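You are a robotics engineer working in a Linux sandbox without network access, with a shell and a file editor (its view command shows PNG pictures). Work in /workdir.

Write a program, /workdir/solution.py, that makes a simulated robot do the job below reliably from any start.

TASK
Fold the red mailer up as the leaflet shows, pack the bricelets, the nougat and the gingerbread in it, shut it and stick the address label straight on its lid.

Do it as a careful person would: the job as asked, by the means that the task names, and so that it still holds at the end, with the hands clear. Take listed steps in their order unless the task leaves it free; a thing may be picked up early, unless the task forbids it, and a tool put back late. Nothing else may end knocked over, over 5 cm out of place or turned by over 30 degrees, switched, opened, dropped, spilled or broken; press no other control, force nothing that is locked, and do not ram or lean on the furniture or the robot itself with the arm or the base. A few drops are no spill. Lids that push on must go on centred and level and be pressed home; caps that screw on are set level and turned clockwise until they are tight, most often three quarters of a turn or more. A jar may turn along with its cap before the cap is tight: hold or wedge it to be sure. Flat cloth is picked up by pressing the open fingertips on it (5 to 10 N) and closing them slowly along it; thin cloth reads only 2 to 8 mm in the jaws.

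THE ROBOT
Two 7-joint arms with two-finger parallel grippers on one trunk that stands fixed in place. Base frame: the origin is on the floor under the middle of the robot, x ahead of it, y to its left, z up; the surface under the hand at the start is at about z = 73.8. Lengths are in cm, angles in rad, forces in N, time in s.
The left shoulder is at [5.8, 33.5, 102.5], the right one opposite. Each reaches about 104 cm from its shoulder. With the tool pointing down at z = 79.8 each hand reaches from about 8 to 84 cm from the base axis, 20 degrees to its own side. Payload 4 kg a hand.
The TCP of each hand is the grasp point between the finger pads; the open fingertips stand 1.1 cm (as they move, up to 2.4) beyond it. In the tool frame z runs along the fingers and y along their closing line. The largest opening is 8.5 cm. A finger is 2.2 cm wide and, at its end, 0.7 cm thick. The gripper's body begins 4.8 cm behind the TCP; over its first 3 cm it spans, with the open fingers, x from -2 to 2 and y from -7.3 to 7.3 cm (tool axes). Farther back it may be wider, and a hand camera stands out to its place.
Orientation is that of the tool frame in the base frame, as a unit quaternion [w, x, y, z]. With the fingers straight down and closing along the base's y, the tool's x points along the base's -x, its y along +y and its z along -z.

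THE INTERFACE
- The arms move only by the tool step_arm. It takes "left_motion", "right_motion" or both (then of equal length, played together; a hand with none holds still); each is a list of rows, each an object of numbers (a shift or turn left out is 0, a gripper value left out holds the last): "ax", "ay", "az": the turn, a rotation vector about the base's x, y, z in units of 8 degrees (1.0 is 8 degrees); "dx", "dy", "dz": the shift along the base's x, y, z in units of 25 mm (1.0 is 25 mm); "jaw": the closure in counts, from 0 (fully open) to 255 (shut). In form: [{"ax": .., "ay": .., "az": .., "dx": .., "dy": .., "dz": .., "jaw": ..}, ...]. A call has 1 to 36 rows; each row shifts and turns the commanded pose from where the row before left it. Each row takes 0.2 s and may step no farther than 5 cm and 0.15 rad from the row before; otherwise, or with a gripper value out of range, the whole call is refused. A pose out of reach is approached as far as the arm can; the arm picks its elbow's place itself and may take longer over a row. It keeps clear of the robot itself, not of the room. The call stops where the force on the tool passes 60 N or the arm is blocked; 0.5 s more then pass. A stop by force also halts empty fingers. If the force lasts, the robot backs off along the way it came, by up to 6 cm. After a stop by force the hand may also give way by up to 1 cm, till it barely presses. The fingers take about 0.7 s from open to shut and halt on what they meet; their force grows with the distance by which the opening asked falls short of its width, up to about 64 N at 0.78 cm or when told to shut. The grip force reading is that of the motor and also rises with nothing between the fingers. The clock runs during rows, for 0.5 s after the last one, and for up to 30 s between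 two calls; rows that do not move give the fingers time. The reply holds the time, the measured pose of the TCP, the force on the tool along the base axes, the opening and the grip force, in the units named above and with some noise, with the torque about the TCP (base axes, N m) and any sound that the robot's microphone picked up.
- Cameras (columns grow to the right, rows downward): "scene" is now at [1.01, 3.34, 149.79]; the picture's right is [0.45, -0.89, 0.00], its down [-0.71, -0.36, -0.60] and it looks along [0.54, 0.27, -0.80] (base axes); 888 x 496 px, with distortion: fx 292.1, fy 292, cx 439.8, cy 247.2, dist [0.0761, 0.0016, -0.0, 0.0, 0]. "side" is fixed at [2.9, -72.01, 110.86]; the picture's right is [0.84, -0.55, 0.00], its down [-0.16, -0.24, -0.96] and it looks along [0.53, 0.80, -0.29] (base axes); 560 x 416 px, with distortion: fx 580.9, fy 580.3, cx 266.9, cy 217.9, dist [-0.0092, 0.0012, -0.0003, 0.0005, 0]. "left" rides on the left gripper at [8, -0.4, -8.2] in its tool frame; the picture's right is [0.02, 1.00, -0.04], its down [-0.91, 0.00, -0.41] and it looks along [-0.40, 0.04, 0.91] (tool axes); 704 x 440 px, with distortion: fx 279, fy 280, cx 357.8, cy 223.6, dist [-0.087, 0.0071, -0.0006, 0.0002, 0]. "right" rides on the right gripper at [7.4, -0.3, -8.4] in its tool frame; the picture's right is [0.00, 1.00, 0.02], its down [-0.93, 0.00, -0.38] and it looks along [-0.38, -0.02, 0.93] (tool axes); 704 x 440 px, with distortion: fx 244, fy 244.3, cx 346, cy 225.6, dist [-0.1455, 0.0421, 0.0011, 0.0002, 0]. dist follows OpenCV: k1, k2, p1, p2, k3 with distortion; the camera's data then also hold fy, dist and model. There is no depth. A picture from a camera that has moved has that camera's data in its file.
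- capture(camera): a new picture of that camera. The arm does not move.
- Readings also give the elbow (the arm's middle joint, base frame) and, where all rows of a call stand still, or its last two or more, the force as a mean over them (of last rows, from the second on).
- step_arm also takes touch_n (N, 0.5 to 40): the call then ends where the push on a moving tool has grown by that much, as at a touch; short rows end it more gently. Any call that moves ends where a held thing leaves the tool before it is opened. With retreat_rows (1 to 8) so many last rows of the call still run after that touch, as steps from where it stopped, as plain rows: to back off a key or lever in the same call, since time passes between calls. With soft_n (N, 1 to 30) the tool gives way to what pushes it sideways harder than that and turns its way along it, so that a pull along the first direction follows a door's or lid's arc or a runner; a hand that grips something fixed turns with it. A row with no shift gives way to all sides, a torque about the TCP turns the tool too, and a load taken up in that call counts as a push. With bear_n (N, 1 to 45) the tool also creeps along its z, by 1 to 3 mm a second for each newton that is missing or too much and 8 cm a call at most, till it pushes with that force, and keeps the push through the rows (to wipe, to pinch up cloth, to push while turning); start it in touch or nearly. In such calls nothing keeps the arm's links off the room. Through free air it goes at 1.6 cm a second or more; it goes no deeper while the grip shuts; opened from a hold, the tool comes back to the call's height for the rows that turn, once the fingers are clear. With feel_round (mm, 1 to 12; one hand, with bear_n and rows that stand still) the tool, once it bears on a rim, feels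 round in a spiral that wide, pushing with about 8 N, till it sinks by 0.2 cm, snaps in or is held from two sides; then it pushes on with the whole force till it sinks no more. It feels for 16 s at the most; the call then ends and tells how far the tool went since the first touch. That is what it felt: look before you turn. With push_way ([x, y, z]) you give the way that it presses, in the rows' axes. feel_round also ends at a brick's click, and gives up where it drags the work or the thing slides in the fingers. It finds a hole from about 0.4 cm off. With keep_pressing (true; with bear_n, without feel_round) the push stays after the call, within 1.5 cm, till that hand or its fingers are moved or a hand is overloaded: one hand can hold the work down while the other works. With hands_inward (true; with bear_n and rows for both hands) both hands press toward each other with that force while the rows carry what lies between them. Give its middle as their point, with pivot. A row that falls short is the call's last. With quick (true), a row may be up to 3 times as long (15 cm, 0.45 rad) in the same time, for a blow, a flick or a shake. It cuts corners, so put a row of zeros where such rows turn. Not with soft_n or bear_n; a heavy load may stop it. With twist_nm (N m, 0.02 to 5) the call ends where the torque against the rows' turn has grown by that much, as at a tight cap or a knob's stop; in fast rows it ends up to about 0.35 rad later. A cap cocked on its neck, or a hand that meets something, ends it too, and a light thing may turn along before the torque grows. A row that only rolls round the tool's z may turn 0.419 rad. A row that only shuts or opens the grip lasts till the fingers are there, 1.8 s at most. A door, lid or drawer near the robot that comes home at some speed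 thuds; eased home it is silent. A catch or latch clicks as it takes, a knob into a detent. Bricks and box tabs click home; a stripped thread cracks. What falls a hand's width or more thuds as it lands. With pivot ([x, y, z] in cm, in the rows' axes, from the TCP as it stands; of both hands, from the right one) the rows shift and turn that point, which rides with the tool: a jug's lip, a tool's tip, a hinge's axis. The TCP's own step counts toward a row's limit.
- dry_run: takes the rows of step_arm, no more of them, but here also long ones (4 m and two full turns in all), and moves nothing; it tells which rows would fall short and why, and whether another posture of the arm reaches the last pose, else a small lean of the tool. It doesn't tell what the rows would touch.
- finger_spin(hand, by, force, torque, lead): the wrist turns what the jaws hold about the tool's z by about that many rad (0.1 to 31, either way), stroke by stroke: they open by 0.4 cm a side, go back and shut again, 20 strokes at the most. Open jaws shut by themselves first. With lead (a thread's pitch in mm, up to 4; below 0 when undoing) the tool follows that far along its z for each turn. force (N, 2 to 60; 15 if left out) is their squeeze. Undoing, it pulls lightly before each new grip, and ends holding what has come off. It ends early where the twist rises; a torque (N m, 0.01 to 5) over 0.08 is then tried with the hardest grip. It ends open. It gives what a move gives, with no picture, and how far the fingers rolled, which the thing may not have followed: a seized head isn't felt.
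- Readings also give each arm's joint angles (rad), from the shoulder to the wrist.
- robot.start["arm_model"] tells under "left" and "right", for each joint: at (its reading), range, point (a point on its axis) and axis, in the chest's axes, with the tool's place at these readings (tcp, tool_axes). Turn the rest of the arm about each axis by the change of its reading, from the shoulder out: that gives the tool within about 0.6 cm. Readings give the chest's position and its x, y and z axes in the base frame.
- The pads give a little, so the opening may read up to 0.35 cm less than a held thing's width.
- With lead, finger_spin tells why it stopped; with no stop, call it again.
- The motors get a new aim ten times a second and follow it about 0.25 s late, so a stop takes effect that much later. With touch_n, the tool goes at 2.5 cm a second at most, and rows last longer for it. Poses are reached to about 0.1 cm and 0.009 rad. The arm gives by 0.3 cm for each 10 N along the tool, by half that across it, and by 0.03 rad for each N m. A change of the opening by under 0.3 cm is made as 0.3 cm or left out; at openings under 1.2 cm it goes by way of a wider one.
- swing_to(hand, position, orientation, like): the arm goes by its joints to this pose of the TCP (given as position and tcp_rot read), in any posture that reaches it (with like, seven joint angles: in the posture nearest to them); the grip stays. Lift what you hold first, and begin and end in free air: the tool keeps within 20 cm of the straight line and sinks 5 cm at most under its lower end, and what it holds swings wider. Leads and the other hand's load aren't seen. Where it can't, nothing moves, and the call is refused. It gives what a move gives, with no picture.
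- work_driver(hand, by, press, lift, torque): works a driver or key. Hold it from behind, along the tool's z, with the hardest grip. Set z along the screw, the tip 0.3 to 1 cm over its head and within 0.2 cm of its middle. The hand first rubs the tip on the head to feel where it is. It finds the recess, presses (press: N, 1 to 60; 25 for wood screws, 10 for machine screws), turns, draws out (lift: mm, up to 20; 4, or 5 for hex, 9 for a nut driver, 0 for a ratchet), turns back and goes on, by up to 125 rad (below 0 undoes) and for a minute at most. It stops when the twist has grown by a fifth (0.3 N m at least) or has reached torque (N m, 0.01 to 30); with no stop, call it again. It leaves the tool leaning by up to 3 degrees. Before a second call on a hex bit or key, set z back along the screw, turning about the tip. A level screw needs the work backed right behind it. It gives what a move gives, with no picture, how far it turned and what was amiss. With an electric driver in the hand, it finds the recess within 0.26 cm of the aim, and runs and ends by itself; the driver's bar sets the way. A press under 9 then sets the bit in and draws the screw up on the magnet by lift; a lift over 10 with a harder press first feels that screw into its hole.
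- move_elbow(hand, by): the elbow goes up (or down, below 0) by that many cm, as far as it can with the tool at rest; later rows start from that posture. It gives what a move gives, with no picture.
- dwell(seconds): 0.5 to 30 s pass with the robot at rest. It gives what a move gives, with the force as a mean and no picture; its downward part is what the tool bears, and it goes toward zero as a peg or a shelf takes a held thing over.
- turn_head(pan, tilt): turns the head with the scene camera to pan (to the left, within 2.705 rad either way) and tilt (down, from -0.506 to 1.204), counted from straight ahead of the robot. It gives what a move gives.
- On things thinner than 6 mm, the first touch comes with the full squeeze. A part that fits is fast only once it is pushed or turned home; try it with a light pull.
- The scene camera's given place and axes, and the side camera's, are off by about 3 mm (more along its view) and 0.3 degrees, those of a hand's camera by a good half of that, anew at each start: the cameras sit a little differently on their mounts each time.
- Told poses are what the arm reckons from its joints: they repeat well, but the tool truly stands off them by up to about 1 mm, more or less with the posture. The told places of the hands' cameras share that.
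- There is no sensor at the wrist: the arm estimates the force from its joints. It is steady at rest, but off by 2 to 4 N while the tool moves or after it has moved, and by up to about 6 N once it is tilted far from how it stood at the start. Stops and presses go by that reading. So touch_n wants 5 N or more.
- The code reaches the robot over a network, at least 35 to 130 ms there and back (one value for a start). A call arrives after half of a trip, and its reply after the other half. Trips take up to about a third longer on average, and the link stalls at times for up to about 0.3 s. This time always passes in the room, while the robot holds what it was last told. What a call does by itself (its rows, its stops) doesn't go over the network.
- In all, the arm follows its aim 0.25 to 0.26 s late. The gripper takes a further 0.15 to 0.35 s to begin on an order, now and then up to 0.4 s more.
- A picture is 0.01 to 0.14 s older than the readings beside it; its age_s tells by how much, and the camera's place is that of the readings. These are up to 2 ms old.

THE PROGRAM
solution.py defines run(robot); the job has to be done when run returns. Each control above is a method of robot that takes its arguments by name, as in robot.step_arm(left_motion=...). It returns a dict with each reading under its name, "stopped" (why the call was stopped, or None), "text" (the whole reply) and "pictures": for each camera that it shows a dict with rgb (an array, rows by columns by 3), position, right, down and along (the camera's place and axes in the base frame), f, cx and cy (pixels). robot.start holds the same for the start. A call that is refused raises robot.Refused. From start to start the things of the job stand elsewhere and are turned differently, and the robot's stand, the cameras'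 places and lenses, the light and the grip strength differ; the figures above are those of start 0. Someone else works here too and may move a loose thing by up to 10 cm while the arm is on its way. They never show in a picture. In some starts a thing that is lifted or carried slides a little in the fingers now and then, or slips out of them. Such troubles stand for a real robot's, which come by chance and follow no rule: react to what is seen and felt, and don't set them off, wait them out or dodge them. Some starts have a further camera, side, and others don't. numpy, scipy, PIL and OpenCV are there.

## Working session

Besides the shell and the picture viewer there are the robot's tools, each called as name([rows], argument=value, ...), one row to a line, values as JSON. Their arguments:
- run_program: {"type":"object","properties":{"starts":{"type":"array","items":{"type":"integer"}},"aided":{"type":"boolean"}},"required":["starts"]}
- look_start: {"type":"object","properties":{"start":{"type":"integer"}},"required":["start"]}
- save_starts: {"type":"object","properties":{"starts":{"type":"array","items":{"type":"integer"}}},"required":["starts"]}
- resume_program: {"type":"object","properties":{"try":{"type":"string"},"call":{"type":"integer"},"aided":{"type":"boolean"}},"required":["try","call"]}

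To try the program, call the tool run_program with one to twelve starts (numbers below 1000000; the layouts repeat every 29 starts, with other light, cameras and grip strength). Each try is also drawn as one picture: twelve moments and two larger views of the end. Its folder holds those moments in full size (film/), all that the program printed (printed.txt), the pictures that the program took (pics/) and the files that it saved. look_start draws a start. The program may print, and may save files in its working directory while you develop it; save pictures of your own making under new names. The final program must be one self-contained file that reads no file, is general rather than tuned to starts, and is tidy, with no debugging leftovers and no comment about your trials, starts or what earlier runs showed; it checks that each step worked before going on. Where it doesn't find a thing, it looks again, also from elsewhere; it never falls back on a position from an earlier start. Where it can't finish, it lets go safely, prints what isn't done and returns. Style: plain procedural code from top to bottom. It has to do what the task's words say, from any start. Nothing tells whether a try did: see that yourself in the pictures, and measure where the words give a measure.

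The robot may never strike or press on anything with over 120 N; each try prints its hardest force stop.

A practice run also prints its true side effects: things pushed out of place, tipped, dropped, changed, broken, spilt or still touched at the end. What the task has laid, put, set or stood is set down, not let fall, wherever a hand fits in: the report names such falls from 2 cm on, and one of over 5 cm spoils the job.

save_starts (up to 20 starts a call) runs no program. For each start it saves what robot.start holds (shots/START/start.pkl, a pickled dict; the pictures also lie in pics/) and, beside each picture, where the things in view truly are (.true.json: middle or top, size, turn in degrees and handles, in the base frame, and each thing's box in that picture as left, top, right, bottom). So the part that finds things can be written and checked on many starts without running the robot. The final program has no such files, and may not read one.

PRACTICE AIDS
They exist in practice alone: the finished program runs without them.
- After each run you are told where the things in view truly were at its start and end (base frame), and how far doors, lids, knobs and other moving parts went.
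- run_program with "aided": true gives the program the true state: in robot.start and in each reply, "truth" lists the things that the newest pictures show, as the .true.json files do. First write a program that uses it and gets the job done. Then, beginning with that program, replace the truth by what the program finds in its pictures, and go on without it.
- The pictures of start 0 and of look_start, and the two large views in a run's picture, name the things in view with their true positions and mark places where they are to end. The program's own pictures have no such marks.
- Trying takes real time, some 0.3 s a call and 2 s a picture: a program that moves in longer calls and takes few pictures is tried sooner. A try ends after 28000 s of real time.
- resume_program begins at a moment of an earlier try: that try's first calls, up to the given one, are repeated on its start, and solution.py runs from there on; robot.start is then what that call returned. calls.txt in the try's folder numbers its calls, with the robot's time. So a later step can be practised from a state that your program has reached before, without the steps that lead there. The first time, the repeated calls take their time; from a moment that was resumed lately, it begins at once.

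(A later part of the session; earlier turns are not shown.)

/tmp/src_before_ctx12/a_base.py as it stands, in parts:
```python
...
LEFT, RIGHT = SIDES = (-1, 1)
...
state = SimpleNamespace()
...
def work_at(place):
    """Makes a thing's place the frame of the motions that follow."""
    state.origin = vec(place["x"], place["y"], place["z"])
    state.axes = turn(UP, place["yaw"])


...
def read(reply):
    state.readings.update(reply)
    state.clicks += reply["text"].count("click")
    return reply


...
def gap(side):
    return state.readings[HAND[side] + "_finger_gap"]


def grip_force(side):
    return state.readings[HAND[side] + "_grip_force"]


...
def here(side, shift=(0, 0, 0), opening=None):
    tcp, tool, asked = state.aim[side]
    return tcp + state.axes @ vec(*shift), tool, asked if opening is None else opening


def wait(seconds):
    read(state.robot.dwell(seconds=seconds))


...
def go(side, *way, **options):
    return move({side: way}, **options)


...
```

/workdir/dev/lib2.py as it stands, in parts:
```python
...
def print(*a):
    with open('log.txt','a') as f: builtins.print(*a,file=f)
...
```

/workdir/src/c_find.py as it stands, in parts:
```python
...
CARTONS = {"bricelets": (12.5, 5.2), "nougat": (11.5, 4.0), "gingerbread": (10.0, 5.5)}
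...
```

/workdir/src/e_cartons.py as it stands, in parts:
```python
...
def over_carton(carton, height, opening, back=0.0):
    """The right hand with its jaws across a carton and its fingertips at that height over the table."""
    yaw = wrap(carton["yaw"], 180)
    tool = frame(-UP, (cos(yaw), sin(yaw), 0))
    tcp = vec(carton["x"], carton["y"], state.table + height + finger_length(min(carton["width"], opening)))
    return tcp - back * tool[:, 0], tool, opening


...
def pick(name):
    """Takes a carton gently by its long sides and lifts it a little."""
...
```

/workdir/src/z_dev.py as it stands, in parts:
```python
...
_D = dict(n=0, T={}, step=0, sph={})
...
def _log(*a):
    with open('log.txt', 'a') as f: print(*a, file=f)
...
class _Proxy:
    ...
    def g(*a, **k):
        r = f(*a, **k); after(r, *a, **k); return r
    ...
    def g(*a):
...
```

```bash
cd /workdir && ls runs | grep -E '^0(42|44|45|46|47|51|52|53|61|62|63)_' | tr '\n' ' '; for d in runs/044_* runs/062_* runs/063_*; do echo $d $(wc -l < $d/log.txt) $(grep -c EXP $d/log.txt) $(grep -c crack $d/log.txt); done; cat dev/x_exp063.py; cat dev/x_exp068.py; cat dev/x_exp072.py; ls runs/062_*
```

```text
042_start0 044_start0 044_start1 044_start30 045_start0 045_start1 045_start4 046_start0 046_start1 046_start4 047_start1 047_start2 047_start3 051_start30 051_start4 051_start5 052_start2 053_start2 061_start16 062_start15 062_start16 062_start31 062_start60 063_start16 063_start60 runs/044_start0 1032 300 3
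runs/044_start1 1029 300 2
runs/044_start30 1020 300 0
runs/062_start15 861 128 3
runs/062_start16 869 128 3
runs/062_start31 868 128 3
runs/062_start60 1100 192 3
runs/063_start16 1039 240 3
runs/063_start60 1038 240 1
def make_room():
    import random
    work_at(state.box); rnd = random.Random(3)
    def now(): return f"{gap(RIGHT):.2f}/{grip_force(RIGHT):.1f}" + ('C' if 'crack' in state.readings['text'] else '') + ('L' if 'left the tool' in state.readings['text'] else '')
    for name in CARTONS:
        try: s = pick(name)
        except Trouble: continue
        W = s['width']; first = now()
        go(RIGHT, over_carton(s, 0.45, state.aim[RIGHT][2]))
        W = min(W, gap(RIGHT) + 0.06)
        _log('FIRST', name, f"{s['width']:.2f}", first)
        def wp(g, h=0.45): return over_carton({**s, 'width': W}, h, g)
        for k in range(80):
            d, mode = 0.15, rnd.choice('uuvvod')
            G = W - d + 0.55; A = W - d; tr = []
            t = state.readings['t']
            go(RIGHT, wp(G, 0.5))
            up = {'u': [0, 0.1], 'v': [0, 0.22], 'o': [0, 0, 0.15], 'd': [0.22, 0]}[mode]
            go(RIGHT, *[wp(A + e, 0.48 - 0.02 * i) for i, e in enumerate(up)])
            F, sh = grip_force(RIGHT), gap(RIGHT) - A; tr.append(now())
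            wait(0.5); F2, sh2 = grip_force(RIGHT), gap(RIGHT) - A; tr.append(now())
            _log('EXP', name[0], mode, f"{A:.2f} {sh:.2f} {F:.1f} {sh2:.2f} {F2:.1f}", *tr)
            if F2 < 0.5 and mode in 'ud' and abs(sh2) < 0.2: W -= 0.12
        go(RIGHT, here(RIGHT, opening=W + 1.2)); go(RIGHT, here(RIGHT, (0, 0, 9)))


def make_room():
    import random
    work_at(state.box); rnd = random.Random(5)
    def now(): return f"{gap(RIGHT):.2f}/{grip_force(RIGHT):.1f}" + ('C' if 'crack' in state.readings['text'] else '') + ('L' if 'left the tool' in state.readings['text'] else '')
    go(RIGHT, here(RIGHT, opening=0)); wait(0.5); _log('FMAX', now())
    for seq in ([5, 4.9, 4.8, 4.7, 4.6, 4.5, 4.4], [5.5, 5.3, 5.3, 5.3, 5.1, 5.1, 5.3, 5.3], [6, (5.4, 5.5), 5.5, 5.6, 5.7], [6.5, (5.9, 6.1), 6.1, 6.1]):
        tr = []
        for g in seq:
            go(RIGHT, *[here(RIGHT, (0, 0, 0.05 * (i + 1)), x) for i, x in enumerate(np.atleast_1d(g))]); tr.append(f"{g}>{now()}")
        _log('AIR', *tr)
    for name in CARTONS:
        try: s = pick(name)
        except Trouble: continue
        first, g0 = now(), gap(RIGHT)
        go(RIGHT, over_carton(s, 0.45, state.aim[RIGHT][2]))
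        _log('FIRST', name, f"{s['width']:.2f}", first)
        W = g0; G = [g0]
        def wp(g, h=0.45): return over_carton({**s, 'width': W}, h, g)
        for k in range(60):
            d1 = rnd.choice([0.15, 0.22, 0.29, 0.36])
            s2 = rnd.choice([-0.08, -0.02, 0.04]) if k < 45 else rnd.choice([0.14, 0.22])
            if k >= 45: d1 = rnd.choice([s2, s2 + 0.22])
            lift = rnd.choice('kg'); tr = []
            go(RIGHT, wp(g0 - d1 + 0.6 + 0.15 * (d1 > 0.3), 0.5))
            go(RIGHT, wp(g0 - d1, 0.47), wp(g0 - s2, 0.44)); tr.append(now())
            if grip_force(RIGHT) > 2: G.append(gap(RIGHT))
            go(RIGHT, wp(g0 - s2 if lift == 'k' else gap(RIGHT) - 0.03, 0.6)); tr.append(now())
            _log('EXP', name[0], k, f"{g0:.2f}", d1, s2, lift, *tr)
            if 'C' in ''.join(tr): break
            g0 = float(np.mean(G[-8:]))
        go(RIGHT, here(RIGHT, opening=W + 1.2)); go(RIGHT, here(RIGHT, (0, 0, 9)))
def holding(): return True


def make_room():
    import random
    work_at(state.box); rnd = random.Random(7)
    def now(): return f"{gap(RIGHT):.2f}/{grip_force(RIGHT):.1f}" + ('C' if 'crack' in state.readings['text'] else '')
    go(RIGHT, here(RIGHT, opening=0)); wait(0.5); _log('FMAX', now())
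    for name in CARTONS:
        try: s = pick(name)
        except Trouble: continue
        first, W = now(), s['width']
        go(RIGHT, over_carton(s, 0.45, state.aim[RIGHT][2]))
        _log('FIRST', name, f"{W:.2f}", _D['T'][name]['size'][1], first)
        for k, D in enumerate([0.40] * 45 + [0.48] * 8 + [0.56] * 5 + [0.64] * 3 + [0.75, 0.9]):
            w = W + (rnd.gauss(0, 0.03) if D < 0.45 else 0); c = shifted(s, (0, rnd.gauss(0, 0.05), 0), yaw=s['yaw'] + rnd.gauss(0, 0.4))
            if abs(wrap(c['yaw'], 180) - wrap(s['yaw'], 180)) > 10: c['yaw'] = s['yaw']
            go(RIGHT, here(RIGHT, 0.06 * UP, W + 0.26))
            go(RIGHT, over_carton(c, GRIP_HEIGHT + 0.06, W + 0.26))
            go(RIGHT, here(RIGHT, -0.03 * UP, w - D), here(RIGHT, -0.06 * UP, w - D + 0.22)); a = now()
            wait(0.5); b = now()
            _log('EXP', name[0], k, D, f"{w - D:.2f}", a, b)
            if 'C' in a + b: break
        go(RIGHT, here(RIGHT, opening=W + 1.2)); go(RIGHT, here(RIGHT, (0, 0, 9)))
def holding(): return True


runs/062_start15:
calls.txt
film
film.png
joints.txt
log.txt
pics
printed.txt
solution.py
spheres.pkl
state0.pkl
state1.pkl

runs/062_start16:
calls.txt
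film
film.png
joints.txt
log.txt
pics
printed.txt
solution.py
spheres.pkl
state0.pkl
state1.pkl

runs/062_start31:
calls.txt
film
film.png
joints.txt
log.txt
pics
printed.txt
solution.py
spheres.pkl
state0.pkl
state1.pkl

runs/062_start60:
calls.txt
film
film.png
joints.txt
log.txt
pics
printed.txt
solution.py
spheres.pkl
state0.pkl
state1.pkl
```

```bash
cd /workdir && for r in 044_start0 062_start60; do awk '/^def make_room/{n++} n>=2' runs/$r/solution.py | sed -n '1,/^def run\|^# ---/p' | head -32; done; grep EXP runs/044_start0/log.txt | head -12; grep EXP runs/062_start60/log.txt | head -40
```

```text
def make_room():
    work_at(state.box)
    for name in CARTONS:
        for _ in range(4):
            go(RIGHT, over_carton(state.cartons[name], 11, OPEN, 6))
            seen = state.cartons[name] = spot_carton(name, look(RIGHT)[0])
            W = seen["width"]
            go(RIGHT, over_carton(seen, 3, W + 1.6))
            again = measure_carton(name, look(RIGHT)[0], seen)
            if again["fit"] > 0.4 and np.hypot(again["x"] - seen["x"], again["y"] - seen["y"]) < 0.7:
                break
        go(RIGHT, over_carton(seen, 0.4, W + 1.6))
        go(RIGHT, here(RIGHT, opening=W + 0.6))
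        T = W - 0.08
        for k in range(100):
            style = "ABMS"[k % 4]
            if style == "A":
                go(RIGHT, here(RIGHT, opening=T + 1.2)); t = state.readings['t']; g0 = gap(RIGHT)
                go(RIGHT, here(RIGHT, opening=T))
            elif style == "B":
                go(RIGHT, here(RIGHT, opening=T + 0.36)); t = state.readings['t']; g0 = gap(RIGHT)
                go(RIGHT, here(RIGHT, opening=T))
            elif style == "M":
                go(RIGHT, here(RIGHT, (0, 0, 0.1), opening=T + 0.62)); t = state.readings['t']; g0 = gap(RIGHT)
                go(RIGHT, over_carton(seen, 0.45, T), over_carton(seen, 0.4, T))
            else:
                go(RIGHT, here(RIGHT, opening=T + 0.7))
                go(RIGHT, here(RIGHT, opening=T + 0.27)); t = state.readings['t']; g0 = gap(RIGHT)
                go(RIGHT, here(RIGHT, opening=T + 0.1))
            F = state.readings['right_grip_force']
            _log('EXP', name, style, f"{T:.2f} {g0:.2f} {gap(RIGHT):.2f} {F:.1f} {state.readings['t'] - t:.1f}", 'CRACK' if 'crack' in state.readings['text'] else '')
            T -= 0.12 if F < 0.3 else 0.035 if F < 3 else -0.02 if 7 < F < 15 else 0
def make_room():
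    import random
    work_at(state.box); rnd = random.Random(3)
    def now(): return f"{gap(RIGHT):.2f}/{grip_force(RIGHT):.1f}" + ('C' if 'crack' in state.readings['text'] else '') + ('L' if 'left the tool' in state.readings['text'] else '')
    for name in CARTONS:
        try: s = pick(name)
        except Trouble: continue
        W = s['width']; first = now()
        go(RIGHT, over_carton(s, 0.45, state.aim[RIGHT][2]))
        W = min(W, gap(RIGHT) + 0.06)
        _log('FIRST', name, f"{s['width']:.2f}", first)
        def wp(g, h=0.45): return over_carton({**s, 'width': W}, h, g)
        for k in range(64):
            d, mode = 0.15, rnd.choice('pfftt' + 'w' * (k < 20))
            G = W - d + 0.55; A = W - d; tr = []
            t = state.readings['t']
            if mode == 'f':
                go(RIGHT, wp(min(OPEN, W + 3), 0.55))
                go(RIGHT, wp(A))
            elif mode == 't':
                go(RIGHT, here(RIGHT, opening=G))
                go(RIGHT, wp(G, -1.0), step=0.5)
                go(RIGHT, here(RIGHT, opening=A)); tr.append(f't{now()}z{force(RIGHT)[2]:.0f}')
                go(RIGHT, wp(A))
            elif mode == 'w':
                go(RIGHT, here(RIGHT, opening=G)); go(RIGHT, wp(G, 2.1)); go(RIGHT, here(RIGHT, opening=A))
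                hit = go(RIGHT, wp(A), step=0.25, touch_n=10); tr.append(f'w{fingertips(RIGHT)[2]:.2f}z{force(RIGHT)[2]:.0f}')
            else:
                go(RIGHT, wp(G)); go(RIGHT, here(RIGHT, opening=A))
            F, sh = grip_force(RIGHT), gap(RIGHT) - A; tr.append(now())
            wait(0.5); F2, sh2 = grip_force(RIGHT), gap(RIGHT) - A; tr.append(now())
            _log('EXP', name[0], mode, f"{A:.2f} {sh:.2f} {F:.1f} {sh2:.2f} {F2:.1f}", *tr)
EXP bricelets A 5.06 6.28 5.11 1.6 1.2 
EXP bricelets B 5.02 5.40 5.11 3.5 1.3 
EXP bricelets M 5.02 5.69 4.97 5.4 1.6 
EXP bricelets S 5.02 5.33 5.33 0.1 0.9 
EXP bricelets A 4.90 6.12 4.97 2.4 1.2 
EXP bricelets B 4.87 5.24 4.97 3.9 1.3 
EXP bricelets M 4.87 5.53 4.84 5.4 1.6 
EXP bricelets S 4.87 5.11 5.11 0.1 0.8 
EXP bricelets A 4.75 5.99 4.72 5.5 1.5 CRACK
EXP bricelets B 4.75 5.11 4.84 1.3 1.3 
EXP bricelets M 4.71 5.33 4.81 3.0 1.4 
EXP bricelets S 4.71 4.97 4.97 0.0 0.9 
EXP b f 5.02 0.13 3.7 0.13 4.2 5.15/3.7 5.15/4.2
EXP b t 5.02 0.13 5.4 0.13 5.4 t5.33/13.2z24 5.15/5.4 5.15/5.4
EXP b t 5.02 0.09 5.2 0.09 4.9 t5.29/9.1z25 5.11/5.2 5.11/4.9
EXP b f 5.02 0.09 5.1 0.09 5.2 5.11/5.1 5.11/5.2
EXP b f 5.02 0.09 5.6 0.09 5.8 5.11/5.6 5.11/5.8
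EXP b t 5.02 0.09 6.9 0.09 6.8 t5.15/9.0z29 5.11/6.9 5.11/6.8
EXP b t 5.02 -0.02 0.1 -0.02 0.0 t4.68/31.6Cz30 5.00/0.1L 5.00/0.0
EXP b w 4.90 0.00 0.1 0.00 0.0 w0.44z1 4.90/0.1 4.90/0.0
EXP b t 4.90 -0.11 0.0 -0.11 0.1 t6.12/10.4z21 4.79/0.0L 4.79/0.1
EXP b p 4.78 0.01 0.0 0.01 0.0 4.79/0.0 4.79/0.0
EXP b t 4.66 -0.05 3.4 -0.05 3.7 t4.64/3.8Lz2 4.61/3.4 4.61/3.7
EXP b p 4.66 0.02 0.0 0.02 0.1 4.68/0.0 4.68/0.1
EXP b t 4.54 -0.47 23.0 0.14 0.0 t4.72/7.5z29 4.07/23.0 4.68/0.0
EXP b f 4.42 -0.03 0.2 -0.03 0.1 4.39/0.2 4.39/0.1
EXP b t 4.30 -0.02 0.0 -0.02 0.1 t4.39/6.4z26 4.28/0.0L 4.28/0.1
EXP b f 4.18 0.03 0.0 0.03 0.5 4.21/0.0 4.21/0.5
EXP b f 4.18 0.03 0.2 0.03 0.3 4.21/0.2 4.21/0.3
EXP b w 4.06 0.01 0.2 0.01 0.4 w1.83z1 4.07/0.2 4.07/0.4
EXP b t 4.06 -0.10 0.0 0.01 0.1 t4.25/7.8z29 3.96/0.0 4.07/0.1
EXP b t 3.94 -0.12 0.8 -0.12 0.3 t3.82/0.7Lz3 3.82/0.8 3.82/0.3
EXP b t 3.82 -0.08 6.1 -0.08 5.7 t3.82/9.3z29 3.74/6.1 3.74/5.7
EXP b t 3.82 0.00 1.8 0.00 2.2 t3.92/7.0z28 3.82/1.8 3.82/2.2
EXP b t 3.82 -0.08 4.3 -0.08 4.2 t3.82/7.9z28 3.74/4.3 3.74/4.2
EXP b f 3.82 0.03 0.0 0.03 0.0 3.85/0.0 3.85/0.0
EXP b f 3.70 0.12 1.7 0.12 2.0 3.82/1.7 3.82/2.0
EXP b f 3.70 0.04 4.0 0.04 3.5 3.74/4.0 3.74/3.5
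EXP b t 3.70 -0.32 0.0 -0.03 0.0 t3.96/9.6z28 3.38/0.0L 3.67/0.0
EXP b t 3.58 -0.02 0.1 -0.02 0.2 t3.71/6.0z28 3.56/0.1L 3.56/0.2
EXP b p 3.46 0.03 1.5 0.03 0.7 3.49/1.5 3.49/0.7
EXP b p 3.46 0.07 0.8 0.07 0.7 3.53/0.8 3.53/0.7
EXP b f 3.46 0.07 0.0 0.07 0.2 3.53/0.0 3.53/0.2
EXP b t 3.34 0.15 5.1 0.15 5.0 t3.53/6.9z27 3.49/5.1 3.49/5.0
EXP b p 3.34 0.12 4.6 0.12 5.6 3.46/4.6 3.46/5.6
EXP b f 3.34 0.12 5.6 0.12 5.5 3.46/5.6 3.46/5.5
EXP b p 3.34 0.12 6.2 0.12 6.1 3.46/6.2 3.46/6.1
EXP b f 3.34 0.12 5.3 0.12 5.7 3.46/5.3 3.46/5.7
EXP b t 3.34 0.15 4.6 0.15 5.2 t3.49/6.0z30 3.49/4.6 3.49/5.2
EXP b t 3.34 0.15 4.9 0.15 5.3 t3.53/6.9z27 3.49/4.9 3.49/5.3
EXP b t 3.34 -0.03 4.6 -0.03 5.1 t4.43/13.8z27 3.31/4.6 3.31/5.1
EXP b t 3.34 -0.03 4.9 -0.03 5.2 t3.31/6.0Lz4 3.31/4.9 3.31/5.2
```

```bash
cd /workdir && cat > /tmp/p.py <<'E'
import glob,numpy as np,cv2
def plot(ax,pts,x0,x1,y0,y1,title,W=520,H=420):
    im=np.full((H,W,3),255,np.uint8)
    f=lambda x,y:(int(40+(x-x0)/(x1-x0)*(W-50)),int(H-25-(y-y0)/(y1-y0)*(H-45)))
    for x in np.arange(np.ceil(x0*10)/10,x1+1e-6,0.1 if x1-x0<1.3 else .2): cv2.line(im,f(x,y0),f(x,y1),(225,225,225)); cv2.putText(im,f'{x:.1f}',(f(x,y0)[0]-12,H-8),0,.33,(0,0,0))
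    for y in np.arange(y0,y1+1e-6,5): cv2.line(im,f(x0,y),f(x1,y),(225,225,225)); cv2.putText(im,f'{y:.0f}',(8,f(x0,y)[1]),0,.35,(0,0,0))
    for x,y,c,r in pts: cv2.circle(im,f(np.clip(x,x0,x1),np.clip(y,y0,y1)),r,c,1)
    cv2.putText(im,title,(45,14),0,.45,(0,0,0)); return im
E
cat > /tmp/q.py <<'E'
exec(open('/tmp/p.py').read())
ims=[];C={'A':(0,0,255),'B':(0,160,0),'M':(255,0,0),'S':(0,0,0)}
for s in (0,1,30):
    E=[l.split() for l in open(f'runs/044_start{s}/log.txt') if l.startswith('EXP')]
    ims.append(plot(0,[(float(e[5])-float(e[3])+np.random.uniform(-.005,.005),float(e[6]),C[e[2]],6 if len(e)>8 else 2) for e in E],-.8,.4,0,40,f'044 start {s}: F vs gap-asked'))
    for i,e in enumerate(E):
        if len(e)>8 or float(e[5])-float(e[3])<-.12: print(s,i,*e[1:])
cv2.imwrite('v/g.png',np.hstack(ims))
E
python3 /tmp/q.py | awk '{printf "%s; ", $0} NR%3==0{print ""}'
```

```text
0 8 bricelets A 4.75 5.99 4.72 5.5 1.5 CRACK; 0 114 nougat M 3.31 3.96 3.31 6.3 1.3 CRACK; 0 192 nougat A 2.97 4.19 2.81 29.0 1.2; 
0 259 gingerbread S 4.69 4.97 5.63 0.0 1.5 CRACK; 1 19 bricelets S 4.91 5.20 4.96 0.1 1.8 CRACK; 1 111 nougat S 3.50 3.76 3.64 0.1 2.3 CRACK; 
1 151 nougat S 2.92 3.20 2.52 18.5 1.4; 
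```

View /workdir/v/g.png

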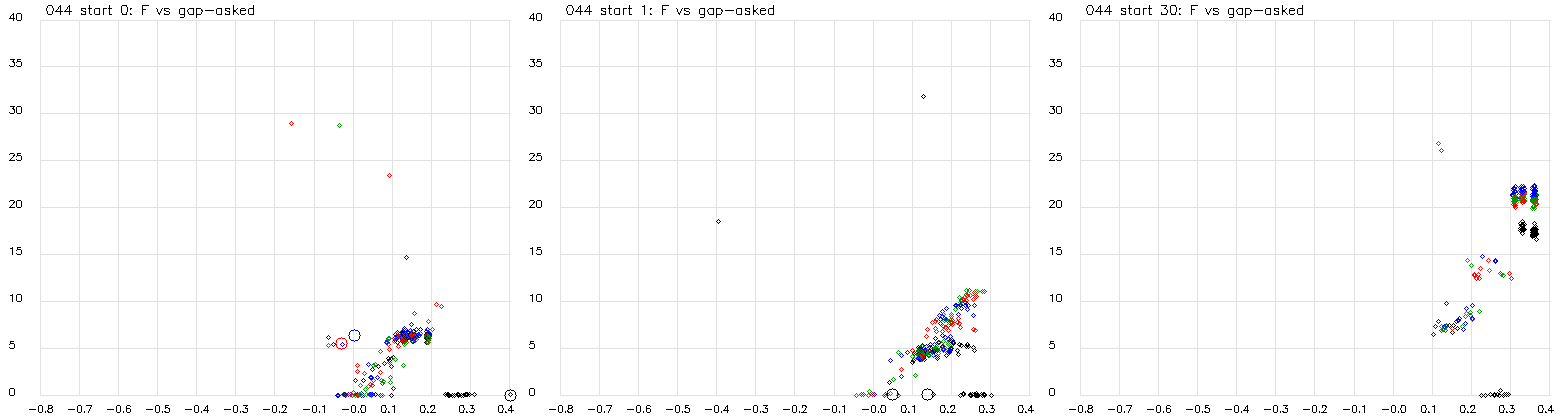

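```bash
cd /workdir && for s in 0 16 46 116 117 118; do f=runs/072_start$s/log.txt; echo "== $s $(grep FMAX $f)"; for c in b n g; do echo "$(grep "^FIRST $c" $f | cut -c7-) :: $(grep "^EXP $c" $f | tail -5 | cut -d' ' -f3,5- | tr '\n' ';')"; done; done; dev/grips 072 | cut -c1-400
```

```text
== 0 FMAX 0.00/51.1
bricelets 5.29 5.2 4.75/4.7 :: 49 4.81 5.11/0.1 5.11/0.0;50 4.81 5.17/0.0 5.17/0.1;51 4.81 5.17/0.0 5.17/0.0;52 4.81 4.88/0.9 4.88/0.7;53 4.73 4.97/0.0C 4.97/0.0;
nougat 3.78 3.8 3.56/5.5 :: 10 3.43 3.76/0.1 3.76/0.0;11 3.47 3.80/0.1 3.80/0.1;12 3.38 3.44/3.1 3.44/3.1;13 3.39 3.47/1.8 3.47/1.7;14 3.34 3.60/0.0C 3.60/0.1;
gingerbread 5.28 5.2 5.04/6.9 :: 1 4.90 5.00/3.3 5.00/3.6;2 4.88 5.00/4.6 5.00/4.6;3 4.93 5.04/2.4 5.04/2.8;4 4.91 5.00/4.3 5.00/4.4;5 4.92 5.20/0.0C 5.20/0.0;
== 16 FMAX 0.00/62.4
bricelets 5.27 5.2 5.04/3.9 :: 50 4.79 4.89/0.3 4.89/0.2;51 4.79 5.13/0.1 5.13/0.0;52 4.79 5.13/0.0 5.13/0.0;53 4.71 4.80/3.4 4.80/4.0;54 4.71 4.95/0.1C 4.95/0.1;
nougat 3.76 3.8 3.39/5.8 :: 0 3.35 3.45/3.6 3.45/3.5;1 3.28 3.51/0.0C 3.51/0.1;
gingerbread 5.67 5.6 5.43/6.1 :: 2 5.26 5.37/6.0 5.37/7.0;3 5.30 5.40/3.4 5.40/3.7;4 5.23 5.40/5.7 5.40/5.4;5 5.27 5.37/6.4 5.37/6.5;6 5.28 5.52/0.0C 5.52/0.1;
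== 46 FMAX 0.00/75.2
bricelets 5.22 5.2 5.12/19.8 :: 0 4.81 5.42/1.8C 5.08/0.0;
nougat 4.23 4.2 4.09/16.3 :: 16 3.83 4.09/18.4 4.09/18.3;17 3.85 4.09/18.8 4.09/18.2;18 3.84 4.09/18.6 4.09/18.8;19 3.85 4.09/18.4 4.09/18.8;20 3.79 4.03/0.0C 4.03/0.0;
gingerbread 5.41 5.4 5.27/21.2 :: 0 5.05 5.33/13.6 5.33/13.0;1 5.02 5.36/2.5 5.36/3.4;2 4.95 5.15/0.1C 5.15/0.2;
== 116 FMAX 0.00/63.2
bricelets 5.23 5.2 4.75/0.1 :: 58 4.59 4.91/0.1 4.91/0.1;59 4.59 4.91/0.0 4.91/0.0;60 4.59 4.91/0.0 4.91/0.0;61 4.48 4.83/0.0 4.83/0.0;62 4.33 4.43/5.6 4.43/5.4;
nougat 3.84 3.8 3.59/7.7 :: 34 3.42 3.75/0.2 3.75/0.0;35 3.41 3.48/0.9 3.48/1.1;36 3.44 3.51/0.9 3.51/0.9;37 3.37 3.43/2.9 3.43/3.5;38 3.38 3.59/0.1C 3.59/0.0;
gingerbread 5.26 5.2 5.13/11.1 :: 16 4.80 5.00/11.7 5.00/12.1;17 4.84 5.05/9.8 5.05/9.9;18 4.82 5.05/9.1 5.05/9.1;19 4.86 5.05/8.6 5.05/8.3;20 4.92 5.21/0.0C 5.21/0.0;
== 117 FMAX 0.00/55.0
bricelets 5.23 5.2 4.96/4.6 :: 13 4.86 4.93/2.1 4.93/2.7;14 4.84 5.20/0.1 5.20/0.1;15 4.87 4.93/2.5 4.93/2.4;16 4.82 4.93/4.4 4.93/4.3;17 4.83 5.09/0.1C 5.09/0.0;
nougat 3.79 3.8 3.47/4.5 :: 0 3.41 3.52/3.0 3.52/4.1;1 3.40 3.47/4.4 3.47/4.4;2 3.41 3.52/2.6 3.52/2.9;3 3.35 3.60/0.0C 3.60/0.0;
gingerbread 5.22 5.2 4.96/6.9 :: 4 4.85 5.09/0.0 5.09/0.1;5 4.83 5.15/0.0 5.15/0.0;6 4.83 5.20/0.0 5.20/0.1;7 4.86 5.20/0.1 5.20/0.1;8 4.76 5.04/0.0C 5.04/0.2;
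== 118 FMAX 0.00/65.9
bricelets 5.18 5.2 4.72/0.0 :: 58 4.54 4.80/0.1 4.80/0.0;59 4.54 4.60/0.2 4.60/0.0;60 4.54 4.60/0.0 4.60/0.1;61 4.43 4.68/0.1 4.68/0.1;62 4.28 4.60/0.1 4.60/0.0;
nougat 3.94 3.9 3.64/8.2 :: 41 3.56 3.83/0.3 3.83/0.1;42 3.56 3.87/0.0 3.87/0.0;43 3.56 3.87/0.0 3.87/0.1;44 3.52 3.80/0.1 3.80/0.1;45 3.46 3.72/0.1C 3.72/0.1;
gingerbread 6.02 6.0 5.84/8.6 :: 3 5.64 5.95/0.1 6.01/0.0;4 5.59 5.92/0.1 5.92/0.1;5 5.62 5.95/0.2 5.95/0.1;6 5.70 6.01/0.1 6.01/0.1;7 5.54 5.80/0.1C 5.80/0.0;
0: | b5.2 5.56 5.24 8.51 5.53 5.08 8.51 5.36 4.75/4.4 8.51 <heard: crack>  | n3.8 4.03 3.56/5.4 8.51 <heard: crack>  | g5.2 5.53/0.2 5.04/6.2 8.51 <heard: crack> 
116: | b5.2 5.48 5.05/0.2 <heard: crack> 8.53 5.37 5.05 8.53 5.37 4.97 8.53 4.97 4.75 8.53  | n3.8 4.08 3.65/7.8 8.53 <heard: crack>  | g5.2 5.51 5.13/11.4 8.53 <heard: crack> 
117: | b5.2 5.44 4.96/5.2 8.51 <heard: crack>  | n3.8 4.08 3.47/5.1 8.51 <heard: crack>  | g5.2 5.52 4.96/7.2 8.51 <heard: crack> 
118: | b5.2 5.43 5.01/0.3 <heard: crack> 8.52 5.32/0.3 5.01/0.4 8.52 5.32 4.91/0.3 8.52 4.91 4.72 8.52  | n3.9 4.20 3.64/7.8 8.52 <heard: crack>  | g6.0 6.28 5.84/8.8 8.52 <heard: crack> 
16: | b5.2 5.52 5.04/5.0 8.52 <heard: crack>  | n3.8 4.05 3.69 8.52 3.99 3.39/6.3 8.52 <heard: crack>  | g5.6 5.91 5.43/6.0 8.52 <heard: crack> 
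46: | b5.2 5.42 5.12/19.7 8.53 <heard: crack>  | n4.2 4.65 4.09/16.4 8.53 <heard: crack>  | g5.4 5.61/0.2 5.27/21.2 8.53 <heard: crack> 
```

```bash
cd /workdir && grep -h AIR runs/068_start46/log.txt; head -5 runs/072_start46/calls.txt | cut -c1-200; cat > /tmp/t.py <<'E'
import re,glob,collections
for d in sorted(glob.glob('runs/072_*')):
    T={}
    for l in open(d+'/calls.txt'):
        m=re.match(r'\s*(\d+)\D.*?(\d+\.\d+)',l)
        if m: T[int(m[1])]=float(m[2])
    n=0;o=collections.defaultdict(list)
    for l in open(d+'/log.txt'):
        m=re.match(r'#(\d+)',l)
        if m: n=int(m[1])
        if l.startswith('EXP'):
            p=l.split(); g,F=p[5].strip('C').split('/'); e=float(g)-float(p[4])
            k='crack' if 'C' in l[4:] else 'hold' if float(F)>0.6 else 'rel%.1f'%e
            o[k].append(round(T[n-1]-T[n-2],1))
    print(d[5:],{k:dict(collections.Counter(v)) for k,v in o.items()})
E
python3 /tmp/t.py
```

```text
AIR 5>4.99/0.2 4.9>4.99/0.0 4.8>4.68/0.1 4.7>4.71/0.4 4.6>4.71/0.1 4.5>4.40/0.1 4.4>4.40/0.1
AIR 5.5>5.49/0.4 5.3>5.49/0.0 5.3>5.49/0.0 5.3>5.49/0.0 5.1>5.08/0.1 5.1>5.08/0.1 5.3>5.39/0.3 5.3>5.39/0.0
AIR 6>6.01/0.0 (5.4, 5.5)>5.36/0.0 5.5>5.36/0.1 5.6>5.67/0.0 5.7>5.67/0.1
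AIR 6.5>6.48/0.1 (5.9, 6.1)>6.20/0.0 6.1>6.17/0.1 6.1>6.20/0.4
1 1.1 s turn_head
2 4.3 s swing_to
3 19.9 s swing_to
4 20.0 s capture
5 21.9 s step_arm
072_start0 {'rel0.1': {1.4: 1, 1.5: 1}, 'rel0.3': {2.0: 19, 1.9: 10, 1.8: 3, 2.1: 5, 2.3: 2, 1.7: 3, 2.2: 1, 2.4: 1, 2.5: 1}, 'rel0.4': {2.1: 1, 2.0: 4, 2.4: 1}, 'rel0.0': {1.3: 1, 1.5: 1}, 'hold': {1.5: 3, 1.4: 7, 1.2: 4, 1.3: 2, 1.7: 1}, 'crack': {2.2: 1, 2.0: 1, 2.1: 1}}
072_start116 {'rel0.3': {2.3: 1, 1.9: 29, 2.2: 2, 1.8: 11, 2.0: 11, 2.1: 4, 1.7: 7, 2.5: 1}, 'rel0.4': {1.9: 5, 2.1: 3, 2.0: 2, 1.8: 1, 2.2: 1, 1.7: 1}, 'rel0.2': {1.7: 4, 1.9: 1, 2.0: 1}, 'rel0.1': {1.2: 1}, 'hold': {1.4: 26, 1.2: 6, 1.3: 2}, 'rel0.0': {1.4: 1}, 'crack': {2.1: 1, 2.0: 1}}
072_start117 {'hold': {1.4: 8, 1.5: 3, 1.2: 5, 1.3: 2}, 'rel0.3': {2.0: 1, 2.1: 2, 1.9: 2}, 'rel0.4': {1.9: 3, 2.0: 1}, 'crack': {2.0: 1, 2.2: 1, 1.9: 1}, 'rel0.2': {1.9: 1}}
072_start118 {'rel0.4': {2.2: 2, 1.8: 5, 2.0: 1, 1.9: 2}, 'rel0.3': {1.9: 30, 1.8: 27, 2.0: 18, 2.2: 2, 2.1: 4, 1.6: 4, 2.4: 1, 1.7: 4}, 'rel0.1': {1.4: 3, 1.3: 2}, 'rel0.2': {1.9: 2, 2.0: 1, 2.1: 1}, 'hold': {1.2: 1, 1.3: 5}, 'crack': {2.0: 2}}
072_start16 {'hold': {1.4: 6, 1.5: 2, 1.7: 1, 1.2: 1, 1.3: 1}, 'rel0.3': {2.0: 16, 2.1: 6, 1.8: 6, 1.9: 10, 2.4: 1, 2.3: 1}, 'rel0.4': {2.0: 3, 2.2: 1, 2.1: 1}, 'rel0.2': {2.1: 1}, 'rel0.1': {1.4: 2, 1.2: 2}, 'crack': {1.9: 1, 2.1: 1, 2.0: 1}}
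072_start46 {'crack': {1.9: 3}, 'hold': {1.4: 7, 1.3: 6, 1.5: 6, 1.2: 2, 1.9: 1}}
```

```bash
cd /workdir && dev/lifts 069 071 | cut -c1-330
```

```text
16 b5.2 5.01/4.7 5.01/4.8 5.01/4.3 | b5.2 5.04/3.5 5.04/4.4 5.01/3.4 5.01/3.6 | n3.8 3.60/4.9 3.60/5.3 3.60/4.6 3.60/4.5 | g5.6 5.43/6.1 5.43/5.7 5.43/5.9 5.43/5.9
46 b5.2 5.12/15.9 5.12/15.8 5.12/16.4 5.12/16.1 | n4.2 4.09/19.0 4.09/18.9 4.09/18.2 4.09/18.3 | g5.4 5.27/18.3 5.27/19.1 5.27/18.6 5.27/18.5
71 b5.2 5.17/5.2 5.17/5.5 5.17/5.4 5.17/5.6 | n4.0 4.00/4.9 4.00/4.8 4.00/5.7 4.00/5.3 | g5.8 5.75/4.2 5.75/3.8 5.75/3.9 5.75/3.8
72 b5.2 5.12/12.9 5.12/13.1 5.12/12.6 | g5.3 5.18/8.6 5.18/8.7 5.18/8.5 | b5.2 5.12/9.0 5.12/9.4 5.12/9.0 5.12/9.4 | n4.1 4.00/10.3 4.00/10.4 4.00/10.5 4.00/10.4 | g5.3 5.18/10.7 5.18/10.9 5.18/10.9 5.18/10.4
73 b5.2 5.15/9.0 5.15/8.8 5.15/8.8 5.15/8.8 | n3.8 3.71/9.9 3.71/9.7 3.71/9.2 3.71/9.5 | g5.1 5.12/11.2 5.12/11.3 5.12/12.1 5.12/11.4
76 g5.3 5.32/10.0 5.32/10.2 5.28/9.8 | b5.2 5.16/12.9 5.16/14.2 5.16/13.4 5.16/13.4 | n3.8 3.76/12.5 3.76/12.4 3.76/11.5 3.76/11.5 | g5.3 5.28/20.7 5.28/20.1 5.28/20.3 5.28/20.3
93 b5.2 5.14/1.8 5.14/2.0 5.14/1.9 5.14/2.1 | n3.8 3.74/6.1 3.74/5.5 3.74/6.4 3.74/6.1 | g5.6 5.60/1.5 5.60/1.8 5.60/1.5 5.60/1.9
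96 b5.2 5.16/6.3 5.16/7.1 5.16/6.2 | g5.1 5.04/6.8 5.04/7.3 5.04/6.8 | b5.2 5.16/7.7 5.16/7.6 5.16/7.2 5.16/7.1 | n4.2 4.12/9.8 4.12/9.7 4.12/8.6 4.12/8.8 | g5.1 5.04/7.0 5.04/7.0 5.04/7.4 5.04/7.2
116 b5.2 5.08/10.2 5.08/9.0 5.08/9.1 | n3.8 3.65/7.8 3.65/8.0 3.65/7.8 | g5.2 5.16/8.6 5.16/8.7 5.16/8.2 | b5.2 5.08/8.6 5.08/9.0 5.08/8.8 5.08/8.8 | n3.8 3.81/0.1 CRACK 3.81/0.0 4.08/0.1 3.81/0.0 3.81/0.2 3.81/0.0 3.67/0.1 3.67/0.0 3.67/0.1 3.48/0.1 3.48/0.1 3.81/0.0 3.40/0.0 3.40/0.1 3.40/0.0 | n3.8 3.75/0.2 3.75/0.1 4.05/0.0 
117 b5.2 5.20/0.1 5.20/0.0 5.20/0.1 4.93/5.0 4.93/5.3 4.93/5.4 | n3.8 3.60/4.7 3.60/4.6 3.55/4.4 | g5.2 5.09/6.7 5.09/6.1 5.04/6.3 | b5.2 5.20/0.1 5.20/0.1 5.20/0.1 4.93/4.9 4.93/5.3 4.93/5.3 4.93/5.1 | n3.8 3.81/0.2 3.81/0.2 3.81/0.0 3.47/4.8 3.47/4.8 3.47/4.8 3.47/4.2 | g5.2 5.04/6.3 5.04/6.9 5.04/6.7 5.04/6.0
118 b5.2 5.04/7.8 5.04/7.8 5.04/6.9 | n3.9 3.83/0.0 CRACK 3.83/0.1 4.16/0.1 3.72/0.0 3.72/0.1 4.04/0.0 3.72/0.5 3.72/0.1 3.72/0.1 3.52/0.3 3.52/0.0 3.83/0.0 3.41/0.0 3.45/0.0 3.45/0.1 | n3.9 3.87/0.0 3.87/0.0 3.87/0.0 3.80/0.1 3.80/0.0 3.80/0.0 3.68/0.6 3.68/0.2 3.68/0.1 3.48/0.0 3.48/0.1 3.76/0.1 3.35/0.1 3.35/0.1 3.35/0.1 | n3
119 b5.2 5.16/5.8 5.16/5.2 5.16/4.8 | g5.7 5.64/7.0 5.64/7.5 5.64/7.0 | b5.2 5.16/5.1 5.16/5.1 5.16/5.2 5.16/4.8 | n3.7 3.67/4.0 3.67/3.8 3.67/3.8 3.67/3.5 | g5.7 5.64/5.0 5.64/5.9 5.64/5.1 5.64/5.1
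120 n4.3 4.13/7.9 4.13/8.3 4.13/7.7 | g5.4 5.28/8.4 5.28/8.8 5.28/8.3 | b5.2 5.11/9.1 5.11/8.8 5.11/8.7 5.11/9.0 | n4.3 4.13/9.5 4.13/10.0 4.13/9.2 4.13/10.2 | g5.4 5.28/8.5 5.28/7.6 5.28/7.8 5.28/7.9
121 n3.9 3.82/9.1 3.82/9.7 3.82/8.7 | b5.2 5.15/6.9 5.15/6.6 5.15/6.5 5.15/6.2 | n3.9 3.82/10.6 3.82/10.2 3.82/10.5 3.82/10.0 | g5.5 5.50/11.1 5.50/11.2 5.50/11.1 5.50/11.8
123 n3.9 3.75/4.1 3.75/4.3 3.75/3.8 | g5.4 5.28/4.9 5.31/5.1 5.28/4.9 | b5.2 5.25/0.0 5.25/0.1 5.25/0.0 4.92/4.5 4.92/4.7 4.92/4.2 4.92/4.6 | n3.9 3.75/4.4 3.75/4.0 3.75/4.4 3.75/4.0 | g5.4 5.25/6.3 5.25/6.0 5.25/5.8 5.25/6.0
124 b5.2 5.15/6.0 5.15/5.4 5.12/5.9 5.12/6.1 | n4.0 3.88/5.2 3.88/4.7 3.88/4.6 3.88/4.9 | g5.5 5.49/5.6 5.49/5.2 5.49/5.8 5.49/5.2
126 b5.2 5.19/2.2 5.19/2.5 5.19/2.3 5.19/2.4 | n3.9 3.82/9.4 3.82/10.3 3.82/9.7 3.82/10.1 | g5.6 5.58/8.5 5.58/8.7 5.58/9.1 5.58/8.7
127 b5.2 5.08/12.3 5.08/11.9 5.08/11.3 5.08/11.1 | n3.9 3.68/9.2 3.63/10.0 3.63/9.8 3.63/9.0 | g5.9 5.73/12.0 5.73/11.1 5.73/10.7 5.73/10.6
128 n4.1 3.92/4.8 3.92/5.4 3.92/5.0 | b5.2 5.08/6.3 5.08/6.5 5.08/6.1 5.08/5.9 | n4.1 3.96/3.8 3.96/4.3 3.96/4.2 3.96/4.1 | g5.5 5.36/7.5 5.36/7.5 5.36/7.1 5.36/7.2
131 b5.2 5.17/5.2 5.17/5.4 5.17/5.0 5.17/4.4 | n3.8 3.72/6.2 3.72/6.8 3.72/7.5 3.72/7.4 | g5.1 5.12/6.4 5.12/6.7 5.12/6.7 5.12/6.2
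```

```bash
cd /workdir
cat > src/x_exp.py <<'E'
def make_room():
    import random
    work_at(state.box); rnd = random.Random(11)
    def now(): return f"{gap(RIGHT):.2f} {grip_force(RIGHT):.1f} " + ('1' if 'crack' in state.readings['text'] else '0')
    go(RIGHT, here(RIGHT, opening=0)); wait(0.5); _log('FMAX', now())
    for name in CARTONS:
        try: s = pick(name)
        except Trouble: continue
        W = _D['T'][name]['size'][1]
        _log('FIRST', name, f"{s['width']:.2f}", W, now())
        go(RIGHT, over_carton(s, 0.45, state.aim[RIGHT][2]))
        def wp(g, h=0.5): return (*over_carton(s, h, 8)[:2], g)
        for k in range(120):
            c, mode, D = rnd.choice([0.36, 0.6, 1.1]), rnd.choice([0, 1, 2]), round(rnd.uniform(0.08, 0.30), 2)
            go(RIGHT, wp(W - D + c))
            pre, t = now(), state.readings['t']
            if mode == 0: go(RIGHT, here(RIGHT, opening=W - D))
            if mode == 1: go(RIGHT, wp(W - D, 0.47))
            if mode == 2: go(RIGHT, wp(W - D, 0.47), wp(W - D + 0.12, 0.44))
            _log('EXP', 'bng'.index(name[0]), k, c, mode, D, W, pre, now(), f"{state.readings['t'] - t:.2f}")
        go(RIGHT, here(RIGHT, opening=W + 1.2)); go(RIGHT, here(RIGHT, (0, 0, 9)))
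def holding(): return True
E
dev/mk 1 && tail -3 src/z_dev.py && grep -n "_TO" src/z_dev.py
```

```text
_run = run
def run(robot):
    _run(_Proxy(robot))
58:        if i < _FROM or i > _TO: return
```

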